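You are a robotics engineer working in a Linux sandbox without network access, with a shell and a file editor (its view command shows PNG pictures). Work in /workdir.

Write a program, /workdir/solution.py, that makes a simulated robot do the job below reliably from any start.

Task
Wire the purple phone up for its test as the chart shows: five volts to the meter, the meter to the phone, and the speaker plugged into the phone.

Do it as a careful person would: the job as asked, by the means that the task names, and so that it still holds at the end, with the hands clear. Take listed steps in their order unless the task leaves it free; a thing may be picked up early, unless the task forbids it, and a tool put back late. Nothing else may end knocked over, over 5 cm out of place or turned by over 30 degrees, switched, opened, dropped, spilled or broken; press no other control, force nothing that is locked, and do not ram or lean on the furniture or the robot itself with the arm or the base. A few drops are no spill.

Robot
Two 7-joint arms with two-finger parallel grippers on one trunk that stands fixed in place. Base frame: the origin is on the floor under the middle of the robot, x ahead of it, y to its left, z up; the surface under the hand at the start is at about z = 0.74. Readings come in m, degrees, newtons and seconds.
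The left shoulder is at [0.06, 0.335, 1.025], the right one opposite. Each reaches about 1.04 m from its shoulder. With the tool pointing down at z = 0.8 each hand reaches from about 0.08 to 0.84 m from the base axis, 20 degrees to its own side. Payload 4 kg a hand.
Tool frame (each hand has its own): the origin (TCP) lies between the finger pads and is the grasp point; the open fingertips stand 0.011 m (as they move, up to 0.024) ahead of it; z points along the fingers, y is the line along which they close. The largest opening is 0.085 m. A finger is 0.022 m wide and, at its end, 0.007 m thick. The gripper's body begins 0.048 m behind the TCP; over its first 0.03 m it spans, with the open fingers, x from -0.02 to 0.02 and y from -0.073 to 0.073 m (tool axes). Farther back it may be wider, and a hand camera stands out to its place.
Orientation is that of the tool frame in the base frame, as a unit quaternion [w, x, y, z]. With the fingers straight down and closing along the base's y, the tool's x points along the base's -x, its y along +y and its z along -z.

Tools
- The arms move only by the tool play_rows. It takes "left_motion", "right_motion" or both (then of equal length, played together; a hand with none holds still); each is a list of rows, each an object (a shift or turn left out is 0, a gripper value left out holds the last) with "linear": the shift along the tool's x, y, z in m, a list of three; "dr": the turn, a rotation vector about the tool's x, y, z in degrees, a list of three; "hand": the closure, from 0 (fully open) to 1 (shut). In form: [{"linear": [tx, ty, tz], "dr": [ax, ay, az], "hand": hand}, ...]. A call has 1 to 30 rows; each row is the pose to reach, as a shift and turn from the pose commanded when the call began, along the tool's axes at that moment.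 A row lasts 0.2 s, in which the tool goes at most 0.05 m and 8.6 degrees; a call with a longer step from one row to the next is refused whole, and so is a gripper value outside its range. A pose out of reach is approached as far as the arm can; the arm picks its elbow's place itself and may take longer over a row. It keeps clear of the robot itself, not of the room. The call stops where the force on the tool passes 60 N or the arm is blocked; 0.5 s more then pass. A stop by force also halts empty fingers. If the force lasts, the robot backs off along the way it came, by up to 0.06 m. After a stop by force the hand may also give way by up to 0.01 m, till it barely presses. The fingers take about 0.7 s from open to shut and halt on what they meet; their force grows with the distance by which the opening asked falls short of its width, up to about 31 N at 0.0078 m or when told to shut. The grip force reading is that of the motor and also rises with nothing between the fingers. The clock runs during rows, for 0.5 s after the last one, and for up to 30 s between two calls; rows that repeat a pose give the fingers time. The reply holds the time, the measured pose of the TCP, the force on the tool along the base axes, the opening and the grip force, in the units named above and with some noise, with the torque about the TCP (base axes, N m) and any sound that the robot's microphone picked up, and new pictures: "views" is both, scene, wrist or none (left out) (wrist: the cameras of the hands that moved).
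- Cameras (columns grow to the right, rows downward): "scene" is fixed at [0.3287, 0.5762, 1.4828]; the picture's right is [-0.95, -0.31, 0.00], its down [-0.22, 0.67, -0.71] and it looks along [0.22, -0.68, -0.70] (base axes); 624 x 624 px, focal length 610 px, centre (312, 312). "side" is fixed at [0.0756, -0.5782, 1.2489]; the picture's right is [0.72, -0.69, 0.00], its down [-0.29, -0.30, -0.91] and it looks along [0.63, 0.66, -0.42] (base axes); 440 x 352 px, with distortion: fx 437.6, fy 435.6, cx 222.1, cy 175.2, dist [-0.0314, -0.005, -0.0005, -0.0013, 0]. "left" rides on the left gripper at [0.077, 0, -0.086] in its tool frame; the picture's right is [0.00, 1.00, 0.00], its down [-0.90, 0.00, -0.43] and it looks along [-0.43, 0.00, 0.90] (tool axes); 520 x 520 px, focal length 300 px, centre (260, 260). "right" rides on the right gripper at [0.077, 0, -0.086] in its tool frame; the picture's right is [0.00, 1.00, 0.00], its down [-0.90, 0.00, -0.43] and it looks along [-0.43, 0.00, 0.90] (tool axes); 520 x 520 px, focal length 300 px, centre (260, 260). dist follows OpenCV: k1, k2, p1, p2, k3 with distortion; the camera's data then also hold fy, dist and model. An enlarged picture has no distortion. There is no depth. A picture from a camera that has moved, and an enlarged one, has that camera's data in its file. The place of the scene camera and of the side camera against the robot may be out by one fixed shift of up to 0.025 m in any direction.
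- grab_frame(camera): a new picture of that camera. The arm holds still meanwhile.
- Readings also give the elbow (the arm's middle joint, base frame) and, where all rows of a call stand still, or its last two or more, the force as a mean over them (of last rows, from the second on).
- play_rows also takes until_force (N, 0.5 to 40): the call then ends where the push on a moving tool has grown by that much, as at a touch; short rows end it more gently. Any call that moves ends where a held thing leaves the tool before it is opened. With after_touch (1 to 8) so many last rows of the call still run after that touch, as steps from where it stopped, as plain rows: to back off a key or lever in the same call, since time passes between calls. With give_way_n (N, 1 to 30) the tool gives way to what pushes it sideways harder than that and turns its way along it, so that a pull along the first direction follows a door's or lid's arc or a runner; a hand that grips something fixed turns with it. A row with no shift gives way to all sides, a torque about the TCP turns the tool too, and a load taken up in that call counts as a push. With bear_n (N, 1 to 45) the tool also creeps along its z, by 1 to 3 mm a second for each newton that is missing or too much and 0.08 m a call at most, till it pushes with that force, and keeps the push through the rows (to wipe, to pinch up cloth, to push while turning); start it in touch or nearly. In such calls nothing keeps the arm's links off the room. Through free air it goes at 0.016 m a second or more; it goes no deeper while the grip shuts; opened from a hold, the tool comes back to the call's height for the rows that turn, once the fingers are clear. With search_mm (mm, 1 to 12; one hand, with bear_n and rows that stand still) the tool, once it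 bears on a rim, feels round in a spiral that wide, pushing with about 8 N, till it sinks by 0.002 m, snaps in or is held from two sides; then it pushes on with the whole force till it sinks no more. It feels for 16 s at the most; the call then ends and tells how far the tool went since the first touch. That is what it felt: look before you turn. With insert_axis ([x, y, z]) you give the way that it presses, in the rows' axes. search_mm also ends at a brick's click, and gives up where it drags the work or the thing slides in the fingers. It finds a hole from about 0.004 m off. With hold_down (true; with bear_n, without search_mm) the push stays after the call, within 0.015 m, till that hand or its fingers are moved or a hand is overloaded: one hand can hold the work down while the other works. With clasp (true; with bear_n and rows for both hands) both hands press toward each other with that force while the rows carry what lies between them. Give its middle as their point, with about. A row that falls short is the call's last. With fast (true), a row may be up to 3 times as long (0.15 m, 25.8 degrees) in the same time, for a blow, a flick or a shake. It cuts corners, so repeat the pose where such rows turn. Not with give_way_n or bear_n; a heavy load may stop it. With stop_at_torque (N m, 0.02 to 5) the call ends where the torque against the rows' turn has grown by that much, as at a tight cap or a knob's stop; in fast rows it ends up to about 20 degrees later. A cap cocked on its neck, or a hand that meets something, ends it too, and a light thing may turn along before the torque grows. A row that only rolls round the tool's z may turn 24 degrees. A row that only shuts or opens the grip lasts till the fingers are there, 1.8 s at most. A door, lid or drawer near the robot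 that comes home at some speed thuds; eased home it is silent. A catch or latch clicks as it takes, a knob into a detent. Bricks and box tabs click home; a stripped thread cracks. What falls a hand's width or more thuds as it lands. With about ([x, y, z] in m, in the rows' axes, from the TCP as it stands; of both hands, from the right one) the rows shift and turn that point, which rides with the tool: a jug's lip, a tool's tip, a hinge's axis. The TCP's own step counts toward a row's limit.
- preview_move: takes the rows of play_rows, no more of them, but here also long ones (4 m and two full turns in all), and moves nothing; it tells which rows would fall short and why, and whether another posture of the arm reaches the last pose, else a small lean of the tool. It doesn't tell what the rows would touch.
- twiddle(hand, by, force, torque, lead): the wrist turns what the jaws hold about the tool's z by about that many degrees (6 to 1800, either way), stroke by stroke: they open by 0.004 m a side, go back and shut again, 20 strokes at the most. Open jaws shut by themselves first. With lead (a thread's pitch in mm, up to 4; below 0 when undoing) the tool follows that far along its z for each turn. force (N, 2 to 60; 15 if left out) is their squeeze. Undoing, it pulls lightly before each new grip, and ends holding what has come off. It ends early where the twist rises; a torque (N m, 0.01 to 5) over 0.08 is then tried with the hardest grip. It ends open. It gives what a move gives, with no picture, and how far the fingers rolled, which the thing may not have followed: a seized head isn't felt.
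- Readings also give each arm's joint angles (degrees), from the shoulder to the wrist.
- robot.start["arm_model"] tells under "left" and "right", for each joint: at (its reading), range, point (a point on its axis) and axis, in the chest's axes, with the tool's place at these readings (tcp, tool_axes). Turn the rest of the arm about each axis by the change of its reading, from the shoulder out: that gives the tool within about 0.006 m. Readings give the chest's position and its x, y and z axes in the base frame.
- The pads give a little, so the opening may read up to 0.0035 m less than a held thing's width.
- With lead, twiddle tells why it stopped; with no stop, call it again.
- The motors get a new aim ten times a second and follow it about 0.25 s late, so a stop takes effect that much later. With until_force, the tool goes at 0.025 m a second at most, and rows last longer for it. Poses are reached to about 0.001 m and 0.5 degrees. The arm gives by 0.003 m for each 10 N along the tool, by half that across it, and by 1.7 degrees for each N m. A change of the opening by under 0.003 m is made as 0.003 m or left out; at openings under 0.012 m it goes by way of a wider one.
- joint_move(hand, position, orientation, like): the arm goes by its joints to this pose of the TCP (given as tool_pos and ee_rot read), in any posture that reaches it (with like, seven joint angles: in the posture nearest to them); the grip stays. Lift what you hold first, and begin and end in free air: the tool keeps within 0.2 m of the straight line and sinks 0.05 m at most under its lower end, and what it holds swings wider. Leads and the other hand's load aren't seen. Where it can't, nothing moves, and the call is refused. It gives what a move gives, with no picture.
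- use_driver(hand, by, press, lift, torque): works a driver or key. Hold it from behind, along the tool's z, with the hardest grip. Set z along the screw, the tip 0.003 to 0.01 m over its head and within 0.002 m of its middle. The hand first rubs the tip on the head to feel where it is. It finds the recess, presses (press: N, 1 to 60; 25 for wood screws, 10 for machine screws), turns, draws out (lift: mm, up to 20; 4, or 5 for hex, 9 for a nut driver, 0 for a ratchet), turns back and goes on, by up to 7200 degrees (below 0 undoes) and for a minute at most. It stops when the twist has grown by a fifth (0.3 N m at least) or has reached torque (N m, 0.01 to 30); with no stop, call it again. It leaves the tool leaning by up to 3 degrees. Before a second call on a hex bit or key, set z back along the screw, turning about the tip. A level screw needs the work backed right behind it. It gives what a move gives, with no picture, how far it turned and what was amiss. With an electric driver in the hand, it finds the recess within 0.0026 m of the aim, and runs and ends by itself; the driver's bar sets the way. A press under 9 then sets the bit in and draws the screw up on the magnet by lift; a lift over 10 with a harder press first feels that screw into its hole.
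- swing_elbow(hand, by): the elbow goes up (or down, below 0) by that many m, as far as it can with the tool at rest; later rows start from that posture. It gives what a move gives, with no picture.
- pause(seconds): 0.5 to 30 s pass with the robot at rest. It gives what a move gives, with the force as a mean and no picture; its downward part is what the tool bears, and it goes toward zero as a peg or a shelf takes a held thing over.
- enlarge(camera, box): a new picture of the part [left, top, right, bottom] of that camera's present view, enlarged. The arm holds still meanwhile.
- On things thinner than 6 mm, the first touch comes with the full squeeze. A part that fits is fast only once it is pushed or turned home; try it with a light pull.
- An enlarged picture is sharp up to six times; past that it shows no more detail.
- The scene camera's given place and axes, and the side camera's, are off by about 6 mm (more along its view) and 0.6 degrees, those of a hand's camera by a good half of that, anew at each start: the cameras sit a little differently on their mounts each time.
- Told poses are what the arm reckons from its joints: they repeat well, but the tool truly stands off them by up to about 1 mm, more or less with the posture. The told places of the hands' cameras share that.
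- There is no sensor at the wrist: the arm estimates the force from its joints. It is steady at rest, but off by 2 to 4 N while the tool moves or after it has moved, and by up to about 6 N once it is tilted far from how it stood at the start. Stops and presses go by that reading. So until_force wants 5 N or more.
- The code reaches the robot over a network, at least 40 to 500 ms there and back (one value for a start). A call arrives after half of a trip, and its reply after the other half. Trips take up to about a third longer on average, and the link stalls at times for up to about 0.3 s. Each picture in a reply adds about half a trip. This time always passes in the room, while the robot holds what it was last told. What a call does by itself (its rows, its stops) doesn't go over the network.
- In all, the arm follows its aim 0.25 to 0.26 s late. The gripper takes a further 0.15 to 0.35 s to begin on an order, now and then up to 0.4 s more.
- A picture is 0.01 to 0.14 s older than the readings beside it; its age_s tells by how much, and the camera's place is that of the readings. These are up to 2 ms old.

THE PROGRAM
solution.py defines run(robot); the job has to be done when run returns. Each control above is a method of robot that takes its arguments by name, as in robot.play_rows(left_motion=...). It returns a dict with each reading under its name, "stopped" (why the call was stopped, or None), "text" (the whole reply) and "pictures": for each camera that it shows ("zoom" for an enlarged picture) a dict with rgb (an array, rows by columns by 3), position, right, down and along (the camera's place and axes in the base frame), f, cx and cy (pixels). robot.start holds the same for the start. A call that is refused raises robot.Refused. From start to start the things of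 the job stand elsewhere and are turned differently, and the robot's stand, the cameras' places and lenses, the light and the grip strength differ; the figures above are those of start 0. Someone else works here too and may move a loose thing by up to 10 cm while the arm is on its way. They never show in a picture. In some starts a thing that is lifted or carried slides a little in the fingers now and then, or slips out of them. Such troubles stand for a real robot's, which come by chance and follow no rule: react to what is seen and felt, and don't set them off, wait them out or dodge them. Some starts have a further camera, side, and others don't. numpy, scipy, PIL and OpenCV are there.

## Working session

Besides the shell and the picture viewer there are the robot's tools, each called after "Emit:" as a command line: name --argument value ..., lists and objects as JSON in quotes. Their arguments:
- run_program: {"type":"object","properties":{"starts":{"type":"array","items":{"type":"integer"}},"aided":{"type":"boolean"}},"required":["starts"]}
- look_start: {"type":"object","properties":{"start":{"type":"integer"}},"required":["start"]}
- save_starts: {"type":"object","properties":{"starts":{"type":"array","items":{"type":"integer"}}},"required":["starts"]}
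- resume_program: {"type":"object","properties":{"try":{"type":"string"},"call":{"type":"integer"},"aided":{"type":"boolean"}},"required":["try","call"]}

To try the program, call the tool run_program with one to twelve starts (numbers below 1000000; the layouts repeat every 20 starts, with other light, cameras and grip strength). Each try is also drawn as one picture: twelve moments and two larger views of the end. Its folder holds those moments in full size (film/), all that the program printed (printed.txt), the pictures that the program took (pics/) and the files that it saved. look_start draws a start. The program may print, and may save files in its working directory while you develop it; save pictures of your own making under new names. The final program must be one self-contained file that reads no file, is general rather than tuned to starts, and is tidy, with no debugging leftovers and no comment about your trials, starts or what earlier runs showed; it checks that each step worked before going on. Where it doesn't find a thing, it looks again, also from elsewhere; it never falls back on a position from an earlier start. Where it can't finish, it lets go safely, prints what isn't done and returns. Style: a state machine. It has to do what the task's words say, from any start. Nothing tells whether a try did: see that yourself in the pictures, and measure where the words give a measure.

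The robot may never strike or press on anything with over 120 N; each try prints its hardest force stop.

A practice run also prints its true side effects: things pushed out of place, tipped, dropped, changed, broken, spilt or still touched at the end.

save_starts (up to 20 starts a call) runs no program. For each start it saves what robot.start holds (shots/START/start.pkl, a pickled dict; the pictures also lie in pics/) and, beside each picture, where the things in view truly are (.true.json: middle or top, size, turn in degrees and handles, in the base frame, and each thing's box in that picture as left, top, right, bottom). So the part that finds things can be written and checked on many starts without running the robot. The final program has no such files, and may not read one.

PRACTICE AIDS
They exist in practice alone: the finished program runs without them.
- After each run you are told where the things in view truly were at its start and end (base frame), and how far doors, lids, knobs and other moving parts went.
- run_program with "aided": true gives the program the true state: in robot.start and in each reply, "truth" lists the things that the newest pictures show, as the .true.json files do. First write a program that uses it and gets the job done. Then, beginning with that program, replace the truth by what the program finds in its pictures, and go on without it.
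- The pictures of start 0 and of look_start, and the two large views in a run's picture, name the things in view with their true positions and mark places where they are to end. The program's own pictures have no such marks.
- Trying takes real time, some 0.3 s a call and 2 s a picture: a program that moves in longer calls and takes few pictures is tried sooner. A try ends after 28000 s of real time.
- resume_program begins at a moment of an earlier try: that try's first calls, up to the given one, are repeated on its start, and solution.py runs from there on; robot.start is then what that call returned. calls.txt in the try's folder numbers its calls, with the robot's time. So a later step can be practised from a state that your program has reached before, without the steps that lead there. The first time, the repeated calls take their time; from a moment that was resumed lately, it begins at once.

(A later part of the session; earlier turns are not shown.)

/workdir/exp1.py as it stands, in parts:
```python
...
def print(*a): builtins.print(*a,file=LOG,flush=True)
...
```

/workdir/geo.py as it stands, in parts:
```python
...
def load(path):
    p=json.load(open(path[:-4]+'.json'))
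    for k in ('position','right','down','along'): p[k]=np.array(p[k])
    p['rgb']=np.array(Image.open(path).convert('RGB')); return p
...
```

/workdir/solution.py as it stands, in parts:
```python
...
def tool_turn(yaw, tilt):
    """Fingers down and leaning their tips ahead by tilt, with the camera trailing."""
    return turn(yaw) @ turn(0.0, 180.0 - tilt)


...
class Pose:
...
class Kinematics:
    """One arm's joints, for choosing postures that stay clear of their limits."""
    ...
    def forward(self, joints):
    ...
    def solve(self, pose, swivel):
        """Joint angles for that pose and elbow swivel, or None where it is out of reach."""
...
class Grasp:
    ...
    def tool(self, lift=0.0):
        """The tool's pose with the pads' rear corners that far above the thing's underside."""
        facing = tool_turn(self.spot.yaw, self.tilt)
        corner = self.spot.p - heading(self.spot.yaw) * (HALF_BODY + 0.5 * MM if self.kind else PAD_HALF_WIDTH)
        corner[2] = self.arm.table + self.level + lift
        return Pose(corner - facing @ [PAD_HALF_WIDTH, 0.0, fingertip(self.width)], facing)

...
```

```bash
cd /workdir && ls shots | tr '\n' ' '; cat > t_cam.py <<'EOF'
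import pickle,glob,numpy as np
from solution import *
np.set_printoptions(precision=2,suppress=True)
def seg(p,a,b):
    t=np.clip((p-a)@(b-a)/((b-a)@(b-a)),0,1); return np.linalg.norm(a+t*(b-a)-p)
for d in sorted(glob.glob('shots/*/start.pkl'),key=lambda s:int(s.split('/')[1])):
    s=pickle.load(open(d,'rb')); out=[d.split('/')[1]]
    for c in ('scene','side'):
        if c not in s['pictures']: continue
        p=np.array(s['pictures'][c]['position']); best=9
        for n in ('left','right'):
            K=Kinematics(s,n)
            pose=Pose(np.array([0.32,K.side*0.50,1.05]),tool_turn(-10*K.side,10))
            j=K.solve(pose,45); tool,pts,_=K.forward(j)
            ch=[pts[1],pts[3],pts[5],tool.p]
            best=min(best,*(seg(p,a,b) for a,b in zip(ch,ch[1:])))
        out+=[c,p,round(best,2)]
    print(*out)
print(ch)
EOF
python3 t_cam.py
```

```text
0 1 10 11 12 13 14 15 16 17 18 19 2 20 21 22 23 24 25 26 27 28 29 3 30 31 32 33 34 35 36 37 38 39 4 5 6 7 8 9 0 scene [0.33 0.58 1.48] 0.16 side [ 0.08 -0.58  1.25] 0.14
1 scene [ 0.26 -0.58  1.42] 0.09 side [0.1  0.72 1.08] 0.31
2 scene [ 0.29 -0.57  1.46] 0.13 side [0.16 0.64 1.18] 0.19
3 scene [0.38 0.78 1.78] 0.52 side [ 0.25 -0.65  1.2 ] 0.15
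4 scene [ 0.02 -0.37  1.51] 0.19 side [0.26 0.71 1.08] 0.22
5 scene [ 0.1  -0.54  1.35] 0.04 side [0.15 0.75 1.08] 0.29
6 scene [ 0.12 -0.61  1.2 ] 0.2 side [0.16 0.82 1.2 ] 0.34
7 scene [ 0.41 -0.97  1.6 ] 0.54 side [ 0.14 -0.71  1.11] 0.27
8 scene [0.38 0.87 1.67] 0.49 side [ 0.13 -0.61  1.07] 0.22
9 scene [ 0.25 -0.53  1.53] 0.18 side [0.15 0.7  1.1 ] 0.25
10 scene [0.08 0.59 1.23] 0.17 side [ 0.16 -0.63  1.23] 0.18
11 scene [0.02 0.19 1.49] 0.33 side [ 0.43 -0.8   1.1 ] 0.32
12 scene [ 0.24 -0.63  1.44] 0.15 side [0.3  0.69 1.15] 0.18
13 scene [ 0.1  -0.53  1.35] 0.03 side [0.11 0.62 1.25] 0.16
14 scene [ 0.16 -0.57  1.32] 0.08 side [-0.05  0.66  1.14] 0.25
15 scene [-0.02 -1.1   1.87] 0.76 side [ 0.26 -0.71  1.15] 0.21
16 scene [0.05 0.74 1.12] 0.33 side [ 0.26 -0.65  1.18] 0.15
17 scene [ 0.15 -0.55  1.43] 0.08 side [0.03 0.65 1.08] 0.26
18 scene [-0.17  0.09  1.35] 0.4 side [ 0.36 -0.77  1.17] 0.27
19 scene [0.32 0.59 1.46] 0.14 side [ 0.13 -0.68  1.19] 0.24
20 scene [-0.04 -0.31  1.43] 0.2 side [ 0.21 -0.71  1.06] 0.23
21 scene [ 0.23 -0.5   1.53] 0.17 side [0.09 0.64 1.25] 0.18
22 scene [0.12 0.75 1.68] 0.39 side [0.36 0.74 1.08] 0.25
23 scene [0.49 0.53 1.55] 0.3 side [0.08 0.65 1.07] 0.27
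24 scene [ 0.27 -0.67  1.41] 0.17 side [0.24 0.67 1.12] 0.18
25 scene [ 0.3  -0.57  1.38] 0.08 side [0.16 0.74 1.17] 0.27
26 scene [ 0.23 -0.6   1.36] 0.09 side [0.2  0.74 1.16] 0.25
27 scene [ 0.52 -0.63  1.47] 0.31 side [-0.09  0.34  1.25] 0.13
28 scene [0.51 0.82 1.75] 0.56 side [0.27 0.71 1.18] 0.21
29 scene [ 0.03 -0.71  1.06] 0.33 side [0.23 0.72 1.13] 0.23
30 scene [0.24 0.8  1.69] 0.44 side [0.04 0.59 1.14] 0.18
31 scene [-0.32  0.23  1.64] 0.46 side [ 0.57 -0.81  1.05] 0.4
32 scene [ 0.06 -0.88  1.62] 0.44 side [0.09 0.65 1.11] 0.26
33 scene [0.42 0.68 1.35] 0.23 side [ 0.06 -0.6   1.15] 0.2
34 scene [-0.03  0.69  1.11] 0.29 side [ 0.3  -0.69  1.11] 0.19
35 scene [ 0.27 -0.58  1.43] 0.11 side [0.05 0.58 1.18] 0.17
36 scene [ 0.45 -0.56  1.39] 0.2 side [0.15 0.78 1.16] 0.32
37 scene [0.22 1.16 1.92] 0.85 side [ 0.19 -0.71  1.24] 0.23
38 scene [-0.15  0.11  1.35] 0.37 side [ 0.66 -0.81  1.05] 0.46
39 scene [ 0.38 -0.53  1.46] 0.16 side [0.12 0.78 1.24] 0.3
[array([ 0.06, -0.33,  1.02]), array([-0.05, -0.51,  1.39]), array([ 0.27, -0.51,  1.35]), array([ 0.32, -0.5 ,  1.05])]
```

```bash
cd /workdir && mkdir -p v && python3 -c "
from PIL import Image
import glob
fs=sorted(glob.glob('runs/023_*/film.png'))
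W=Image.new('RGB',(1600,640))
for i,f in enumerate(fs): W.paste(Image.open(f).crop((120,600,520,1000)).resize((320,320)),(i%5*320,i//5*320))
W.save('v/ends023.png')"
```

```text
(no output)
```

View /workdir/v/ends023.png

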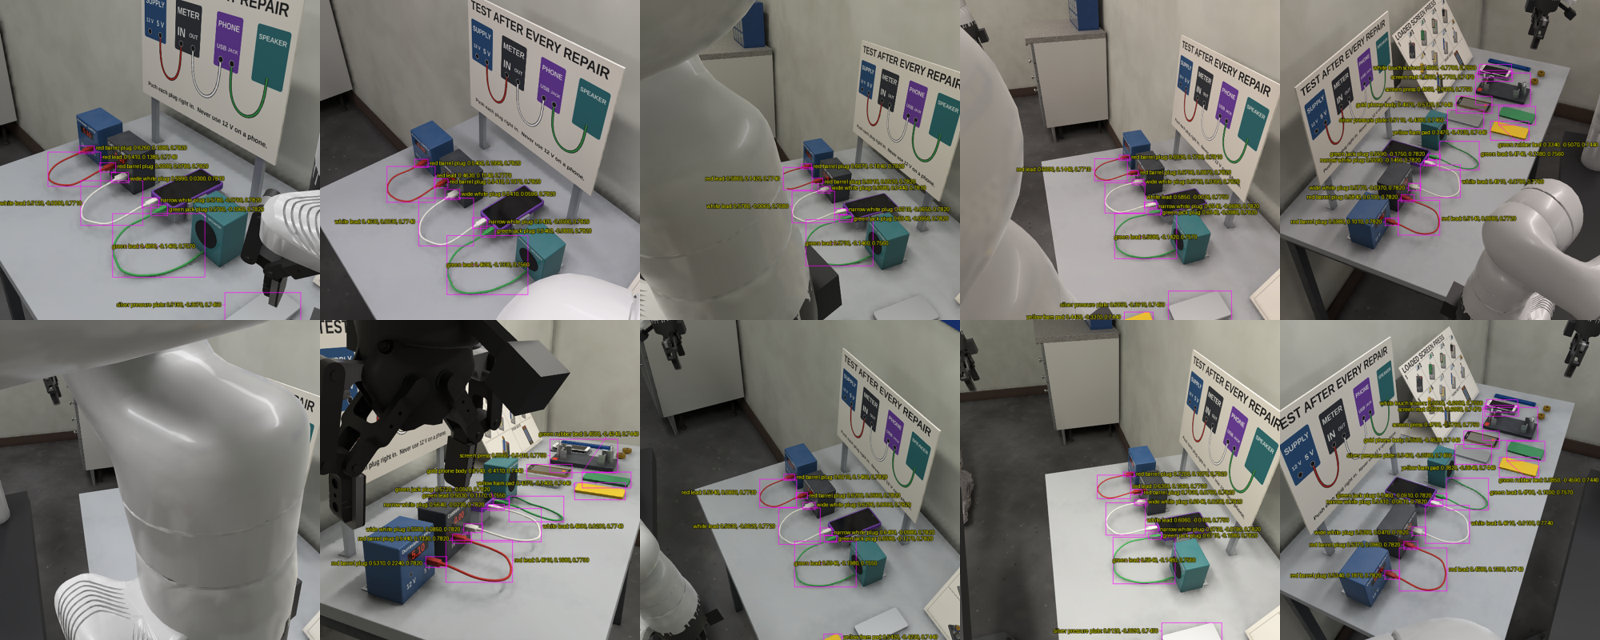

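Emit:
run_program --starts '[110,111,112,113,114,115,116,117,118,119]'

```text
start 110: the program ran to its end; ended at 346 s after 216 calls; force stops 0; side effects: none; picture: runs/024_start110/film.png
truly, at the start (base frame, m): red lead middle [0.42, 0.082, 0.742]; red barrel plug middle [0.5, 0.127, 0.745], turned -93.0 degrees; red barrel plug middle [0.494, 0.028, 0.745], turned -93.0 degrees; white lead middle [0.516, 0.08, 0.742]; wide white plug middle [0.608, 0.11, 0.744], turned -105.0 degrees; narrow white plug middle [0.579, 0.009, 0.744], turned -105.0 degrees; green lead middle [0.503, -0.158, 0.743]; green jack plug middle [0.527, -0.09, 0.745], turned -97.0 degrees; yellow foam pad middle [0.421, -0.338, 0.744], turned -96.0 degrees; silver pressure plate middle [0.584, -0.36, 0.745], turned -98.0 degrees; green rubber bed middle [0.408, -0.432, 0.744], turned -100.0 degrees
truly, at the end (base frame, m): red lead middle [0.585, 0.143, 0.765]; red barrel plug middle [0.665, 0.18, 0.782], turned -98.0 degrees; red barrel plug middle [0.653, 0.088, 0.782], turned -97.0 degrees; white lead middle [0.559, -0.005, 0.775]; wide white plug middle [0.646, 0.041, 0.782], turned -98.0 degrees; narrow white plug middle [0.63, -0.067, 0.782], turned -98.0 degrees; green lead middle [0.544, -0.142, 0.757]; green jack plug middle [0.629, -0.097, 0.782], turned -98.0 degrees; green rubber bed middle [0.408, -0.432, 0.744], turned -100.0 degrees; screen press middle [0.481, -0.563, 0.775], turned -98.0 degrees; yellow foam pad middle [0.421, -0.338, 0.744], turned -96.0 degrees; gold phone body middle [0.571, -0.454, 0.744], turned -97.0 degrees; white touch screen middle [0.533, -0.693, 0.755], turned -99.0 degrees; screen mat middle [0.533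, -0.693, 0.747], turned -98.0 degrees; silver pressure plate middle [0.584, -0.36, 0.745], turned -98.0 degrees; blue cross bar middle [0.487, -0.771, 0.745], turned -100.0 degrees
All five plugs are home.

start 111: the program ran to its end; ended at 272 s after 179 calls; force stops 0; side effects: none; picture: runs/024_start111/film.png
truly, at the start (base frame, m): red lead middle [0.378, 0.04, 0.742]; red barrel plug middle [0.409, 0.127, 0.745], turned -52.0 degrees; red barrel plug middle [0.471, 0.048, 0.745], turned -52.0 degrees; white lead middle [0.53, -0.053, 0.742]; wide white plug middle [0.58, 0.028, 0.744], turned -65.0 degrees; narrow white plug middle [0.623, -0.068, 0.744], turned -65.0 degrees; green lead middle [0.626, -0.192, 0.743]; green jack plug middle [0.598, -0.133, 0.745], turned -57.0 degrees
truly, at the end (base frame, m): red lead middle [0.485, 0.099, 0.774]; red barrel plug middle [0.525, 0.179, 0.782], turned -57.0 degrees; red barrel plug middle [0.575, 0.102, 0.782], turned -57.0 degrees; white lead middle [0.565, -0.027, 0.773]; wide white plug middle [0.601, 0.062, 0.781], turned -57.0 degrees; narrow white plug middle [0.66, -0.03, 0.782], turned -57.0 degrees; green lead middle [0.644, -0.143, 0.756]; green jack plug middle [0.679, -0.053, 0.782], turned -57.0 degrees
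All five plugs are home.

start 112: the program ran to its end; ended at 261 s after 196 calls; force stops 0; side effects: none; picture: runs/024_start112/film.png
truly, at the start (base frame, m): red lead middle [0.407, 0.183, 0.742]; red barrel plug middle [0.499, 0.173, 0.745], turned -129.0 degrees; red barrel plug middle [0.436, 0.095, 0.745], turned -129.0 degrees; white lead middle [0.366, -0.01, 0.742]; wide white plug middle [0.458, 0.018, 0.744], turned -107.0 degrees; narrow white plug middle [0.426, -0.083, 0.744], turned -107.0 degrees; green lead middle [0.409, -0.26, 0.743]; green jack plug middle [0.447, -0.219, 0.745], turned -98.0 degrees; silver pressure plate middle [0.484, -0.435, 0.745], turned -98.0 degrees; yellow foam pad middle [0.321, -0.411, 0.744], turned -96.0 degrees; gold phone body middle [0.47, -0.529, 0.744], turned -97.0 degrees; green rubber bed middle [0.307, -0.505, 0.744], turned -100.0 degrees
truly, at the end (base frame, m): red lead middle [0.487, 0.07, 0.774]; red barrel plug middle [0.571, 0.104, 0.782], turned -98.0 degrees; red barrel plug middle [0.557, 0.013, 0.782], turned -98.0 degrees; white lead middle [0.464, -0.077, 0.774]; wide white plug middle [0.55, -0.035, 0.782], turned -99.0 degrees; narrow white plug middle [0.533, -0.142, 0.782], turned -99.0 degrees; green lead middle [0.447, -0.214, 0.757]; green jack plug middle [0.532, -0.173, 0.782], turned -98.0 degrees; green rubber bed middle [0.307, -0.505, 0.744], turned -100.0 degrees; yellow foam pad middle [0.321, -0.411, 0.744], turned -96.0 degrees; screen press middle [0.379, -0.637, 0.775], turned -98.0 degrees; gold phone body middle [0.47, -0.529, 0.744], turned -97.0 degrees; silver pressure plate middle [0.484, -0.435, 0.745], turned -98.0 degrees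; white touch screen middle [0.43, -0.768, 0.755], turned -99.0 degrees; screen mat middle [0.43, -0.768, 0.747], turned -98.0 degrees; screen press leaflet middle [0.669, -0.68, 0.873], turned -98.0 degrees
All five plugs are home.

start 113: the program ran to its end; ended at 248 s after 171 calls; force stops 0; side effects: none; picture: runs/024_start113/film.png
truly, at the start (base frame, m): red lead middle [0.531, 0.225, 0.742]; red barrel plug middle [0.622, 0.237, 0.745], turned -115.0 degrees; red barrel plug middle [0.58, 0.146, 0.745], turned -115.0 degrees; white lead middle [0.516, -0.058, 0.746]; wide white plug middle [0.6, -0.014, 0.744], turned -95.0 degrees; narrow white plug middle [0.589, -0.119, 0.744], turned -95.0 degrees; green lead middle [0.478, -0.163, 0.743]; green jack plug middle [0.501, -0.089, 0.745], turned -91.0 degrees; yellow foam pad middle [0.4, -0.343, 0.744], turned -94.0 degrees; silver pressure plate middle [0.564, -0.361, 0.745], turned -96.0 degrees
truly, at the end (base frame, m): red lead middle [0.549, 0.144, 0.774]; red barrel plug middle [0.632, 0.181, 0.782], turned -96.0 degrees; red barrel plug middle [0.621, 0.089, 0.782], turned -96.0 degrees; white lead middle [0.531, -0.003, 0.776]; wide white plug middle [0.616, 0.041, 0.782], turned -96.0 degrees; narrow white plug middle [0.602, -0.066, 0.782], turned -96.0 degrees; green lead middle [0.519, -0.144, 0.758]; green jack plug middle [0.603, -0.097, 0.782], turned -97.0 degrees; green rubber bed middle [0.389, -0.437, 0.744], turned -98.0 degrees; screen press middle [0.465, -0.566, 0.775], turned -96.0 degrees; yellow foam pad middle [0.4, -0.343, 0.744], turned -94.0 degrees; gold phone body middle [0.553, -0.456, 0.744], turned -95.0 degrees; white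 touch screen middle [0.521, -0.696, 0.755], turned -97.0 degrees; screen mat middle [0.521, -0.696, 0.747], turned -96.0 degrees; silver pressure plate middle [0.564, -0.361, 0.745], turned -96.0 degrees; blue cross bar middle [0.477, -0.774, 0.745], turned -98.0 degrees
All five plugs are home.

start 114: the program ran to its end; ended at 299 s after 180 calls; force stops 0; side effects: none; picture: runs/024_start114/film.png
truly, at the start (base frame, m): red lead middle [0.325, 0.261, 0.742]; red barrel plug middle [0.406, 0.305, 0.745], turned -94.0 degrees; red barrel plug middle [0.398, 0.205, 0.745], turned -94.0 degrees; white lead middle [0.364, 0.058, 0.742]; wide white plug middle [0.434, 0.123, 0.744], turned -80.0 degrees; narrow white plug middle [0.451, 0.02, 0.744], turned -80.0 degrees; green lead middle [0.473, -0.128, 0.743]; green jack plug middle [0.485, -0.07, 0.745], turned -82.0 degrees; yellow foam pad middle [0.457, -0.316, 0.744], turned -74.0 degrees; silver pressure plate middle [0.617, -0.277, 0.745], turned -76.0 degrees
truly, at the end (base frame, m): red lead middle [0.429, 0.192, 0.773]; red barrel plug middle [0.493, 0.255, 0.782], turned -76.0 degrees; red barrel plug middle [0.515, 0.166, 0.782], turned -76.0 degrees; white lead middle [0.463, 0.047, 0.774]; wide white plug middle [0.527, 0.119, 0.782], turned -76.0 degrees; narrow white plug middle [0.551, 0.013, 0.782], turned -76.0 degrees; green lead middle [0.499, -0.086, 0.757]; green jack plug middle [0.562, -0.015, 0.782], turned -76.0 degrees; green rubber bed middle [0.479, -0.408, 0.744], turned -78.0 degrees; yellow foam pad middle [0.457, -0.316, 0.744], turned -74.0 degrees; screen press middle [0.595, -0.503, 0.775], turned -76.0 degrees
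All five plugs are home.

start 115: the program ran to its end; ended at 257 s after 176 calls; force stops 0; side effects: none; picture: runs/024_start115/film.png
truly, at the start (base frame, m): red lead middle [0.523, 0.072, 0.742]; red barrel plug middle [0.573, 0.148, 0.745], turned -65.0 degrees; red barrel plug middle [0.615, 0.058, 0.745], turned -65.0 degrees; white lead middle [0.461, -0.049, 0.742]; wide white plug middle [0.53, 0.017, 0.744], turned -80.0 degrees; narrow white plug middle [0.547, -0.087, 0.744], turned -80.0 degrees; green lead middle [0.5, -0.2, 0.743]; green jack plug middle [0.531, -0.155, 0.745], turned -94.0 degrees; yellow foam pad middle [0.424, -0.355, 0.744], turned -93.0 degrees
truly, at the end (base frame, m): red lead middle [0.558, 0.139, 0.773]; red barrel plug middle [0.639, 0.176, 0.782], turned -95.0 degrees; red barrel plug middle [0.632, 0.084, 0.782], turned -95.0 degrees; white lead middle [0.544, -0.012, 0.774]; wide white plug middle [0.627, 0.036, 0.782], turned -95.0 degrees; narrow white plug middle [0.618, -0.072, 0.782], turned -95.0 degrees; green lead middle [0.537, -0.149, 0.757]; green jack plug middle [0.619, -0.102, 0.782], turned -95.0 degrees; green rubber bed middle [0.417, -0.449, 0.744], turned -97.0 degrees; yellow foam pad middle [0.424, -0.355, 0.744], turned -93.0 degrees; screen press middle [0.497, -0.576, 0.775], turned -95.0 degrees; gold phone body middle [0.581, -0.463, 0.744], turned -94.0 degrees; silver pressure plate middle [0.589, -0.368, 0.745], turned -95.0 degrees; white touch screen middle [0.557, -0.703, 0.755], turned -96.0 degrees; screen mat middle [0.557, -0.703, 0.747], turned -95.0 degrees
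All five plugs are home.

start 116: the program ran to its end; ended at 266 s after 195 calls; force stops 0; side effects: none; picture: runs/024_start116/film.png
truly, at the start (base frame, m): red lead middle [0.32, 0.086, 0.744]; red barrel plug middle [0.352, 0.173, 0.745], turned -53.0 degrees; red barrel plug middle [0.412, 0.093, 0.746], turned -52.0 degrees; white lead middle [0.402, 0.056, 0.742]; wide white plug middle [0.472, 0.122, 0.744], turned -78.0 degrees; narrow white plug middle [0.488, 0.019, 0.744], turned -80.0 degrees; green lead middle [0.486, -0.116, 0.743]; green jack plug middle [0.498, -0.059, 0.745], turned -76.0 degrees; yellow foam pad middle [0.464, -0.293, 0.744], turned -75.0 degrees; silver pressure plate middle [0.625, -0.257, 0.745], turned -77.0 degrees; green rubber bed middle [0.485, -0.386, 0.744], turned -79.0 degrees; gold phone body middle [0.646, -0.349, 0.744], turned -76.0 degrees
truly, at the end (base frame, m): red lead middle [0.444, 0.216, 0.773]; red barrel plug middle [0.51, 0.277, 0.782], turned -77.0 degrees; red barrel plug middle [0.53, 0.188, 0.782], turned -77.0 degrees; white lead middle [0.476, 0.07, 0.775]; wide white plug middle [0.541, 0.141, 0.782], turned -77.0 degrees; narrow white plug middle [0.564, 0.034, 0.782], turned -77.0 degrees; green lead middle [0.51, -0.063, 0.757]; green jack plug middle [0.574, 0.006, 0.782], turned -77.0 degrees; green rubber bed middle [0.485, -0.386, 0.744], turned -79.0 degrees; yellow foam pad middle [0.464, -0.293, 0.744], turned -75.0 degrees; screen press middle [0.599, -0.483, 0.775], turned -77.0 degrees
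All five plugs are home.

start 117: the program ran to its end; ended at 237 s after 174 calls; force stops 0; side effects: none; picture: runs/024_start117/film.png
truly, at the start (base frame, m): red lead middle [0.384, 0.12, 0.742]; red barrel plug middle [0.476, 0.121, 0.745], turned -122.0 degrees; red barrel plug middle [0.423, 0.038, 0.745], turned -121.0 degrees; white lead middle [0.404, -0.025, 0.742]; wide white plug middle [0.493, 0.015, 0.744], turned -97.0 degrees; narrow white plug middle [0.473, -0.088, 0.744], turned -99.0 degrees; green lead middle [0.439, -0.176, 0.743]; green jack plug middle [0.502, -0.143, 0.745], turned -102.0 degrees; yellow foam pad middle [0.332, -0.339, 0.744], turned -98.0 degrees; silver pressure plate middle [0.494, -0.369, 0.745], turned -100.0 degrees
truly, at the end (base frame, m): red lead middle [0.515, 0.136, 0.774]; red barrel plug middle [0.6, 0.167, 0.782], turned -101.0 degrees; red barrel plug middle [0.583, 0.077, 0.782], turned -100.0 degrees; white lead middle [0.486, -0.01, 0.774]; wide white plug middle [0.574, 0.029, 0.782], turned -100.0 degrees; narrow white plug middle [0.553, -0.077, 0.782], turned -101.0 degrees; green lead middle [0.465, -0.145, 0.756]; green jack plug middle [0.551, -0.108, 0.782], turned -101.0 degrees; screen press middle [0.381, -0.566, 0.775], turned -100.0 degrees; green rubber bed middle [0.314, -0.432, 0.744], turned -102.0 degrees; gold phone body middle [0.477, -0.462, 0.744], turned -99.0 degrees; yellow foam pad middle [0.332, -0.339, 0.744], turned -98.0 degrees; white touch screen middle [0.428, -0.699, 0.755], turned -101.0 degrees; silver pressure plate middle [0.494, -0.369, 0.745], turned -100.0 degrees; screen mat middle [0.428, -0.699, 0.747], turned -100.0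 degrees; blue cross bar middle [0.378, -0.774, 0.745], turned -102.0 degrees
All five plugs are home.

start 118: the program ran to its end; ended at 243 s after 182 calls; force stops 0; side effects: none; picture: runs/024_start118/film.png
truly, at the start (base frame, m): red lead middle [0.415, 0.096, 0.742]; red barrel plug middle [0.464, 0.175, 0.745], turned -65.0 degrees; red barrel plug middle [0.506, 0.084, 0.745], turned -65.0 degrees; white lead middle [0.454, -0.079, 0.742]; wide white plug middle [0.511, -0.002, 0.744], turned -70.0 degrees; narrow white plug middle [0.546, -0.1, 0.744], turned -70.0 degrees; green lead middle [0.616, -0.213, 0.743]; green jack plug middle [0.596, -0.163, 0.745], turned -54.0 degrees
truly, at the end (base frame, m): red lead middle [0.456, 0.094, 0.774]; red barrel plug middle [0.495, 0.175, 0.782], turned -57.0 degrees; red barrel plug middle [0.547, 0.099, 0.782], turned -56.0 degrees; white lead middle [0.538, -0.03, 0.773]; wide white plug middle [0.573, 0.059, 0.782], turned -57.0 degrees; narrow white plug middle [0.633, -0.032, 0.782], turned -56.0 degrees; green lead middle [0.618, -0.145, 0.757]; green jack plug middle [0.652, -0.055, 0.782], turned -57.0 degrees
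All five plugs are home.

start 119: the program ran to its end; ended at 299 s after 180 calls; force stops 0; side effects: none; picture: runs/024_start119/film.png
truly, at the start (base frame, m): red lead middle [0.362, 0.107, 0.744]; red barrel plug middle [0.452, 0.135, 0.745], turned -102.0 degrees; red barrel plug middle [0.422, 0.04, 0.745], turned -104.0 degrees; white lead middle [0.364, 0.115, 0.742]; wide white plug middle [0.406, 0.204, 0.744], turned -62.0 degrees; narrow white plug middle [0.466, 0.08, 0.744], turned -81.0 degrees; green lead middle [0.448, -0.147, 0.743]; green jack plug middle [0.472, -0.085, 0.745], turned -95.0 degrees
truly, at the end (base frame, m): red lead middle [0.471, 0.165, 0.775]; red barrel plug middle [0.547, 0.213, 0.782], turned -89.0 degrees; red barrel plug middle [0.55, 0.121, 0.783], turned -88.0 degrees; white lead middle [0.474, 0.016, 0.774]; wide white plug middle [0.551, 0.073, 0.782], turned -88.0 degrees; narrow white plug middle [0.553, -0.036, 0.782], turned -88.0 degrees; green lead middle [0.481, -0.124, 0.757]; green jack plug middle [0.558, -0.066, 0.782], turned -88.0 degrees; green rubber bed middle [0.394, -0.433, 0.744], turned -90.0 degrees; screen press middle [0.488, -0.55, 0.775], turned -88.0 degrees; yellow foam pad middle [0.392, -0.338, 0.744], turned -86.0 degrees; gold phone body middle [0.559, -0.428, 0.744], turned -87.0 degrees; white touch screen middle [0.561, -0.67, 0.755], turned -89.0 degrees; silver pressure plate middle [0.557, -0.333, 0.745], turned -88.0 degrees; screen mat middle [0.561, -0.67, 0.747], turned -88.0 degrees; blue cross bar middle [0.529, -0.754, 0.745], turned -90.0 degrees
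All five plugs are home.
```

```bash
cd /workdir && ls runs/024_start110/pics | tr '\n' ' ' | cut -c1-900; python3 -c "
from PIL import Image, ImageDraw
import glob
ds=sorted(glob.glob('runs/024_*'))
S=260
for h in (0,1):
    W=Image.new('RGB',(S*6,S*5))
    for r,d in enumerate(ds[h*5:h*5+5]):
        z=sorted(glob.glob(d+'/pics/*zoom*.png'))
        for c,f in enumerate([z[7]]+z[-5:]): W.paste(Image.open(f).resize((S,S)),(c*S,r*S))
        ImageDraw.Draw(W).text((3,r*S+3),d[-3:],fill='yellow')
    W.save(f'v/close024_{h}.png')
"
```

```text
000_left.json 000_left.png 000_right.json 000_right.png 000_scene.json 000_scene.png 000_side.json 000_side.png 002_zoom.json 002_zoom.png 003_zoom.json 003_zoom.png 006_zoom.json 006_zoom.png 007_zoom.json 007_zoom.png 009_left.json 009_left.png 011_right.json 011_right.png 015_zoom.json 015_zoom.png 017_zoom.json 017_zoom.png 020_zoom.json 020_zoom.png 024_zoom.json 024_zoom.png 027_zoom.json 027_zoom.png 029_zoom.json 029_zoom.png 032_zoom.json 032_zoom.png 034_zoom.json 034_zoom.png 038_zoom.json 038_zoom.png 039_zoom.json 039_zoom.png 042_zoom.json 042_zoom.png 060_zoom.json 060_zoom.png 061_zoom.json 061_zoom.png 064_zoom.json 064_zoom.png 082_zoom.json 082_zoom.png 083_zoom.json 083_zoom.png 085_zoom.json 085_zoom.png 095_zoom.json 095_zoom.png 112_zoom.json 112_zoom.png 115_zoom.json 115_zoom.png 116_zoom.json 116_zoom.png 119_zoom.json 119_zoom.png 128_zoom.json 128_zoom.png 147
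```

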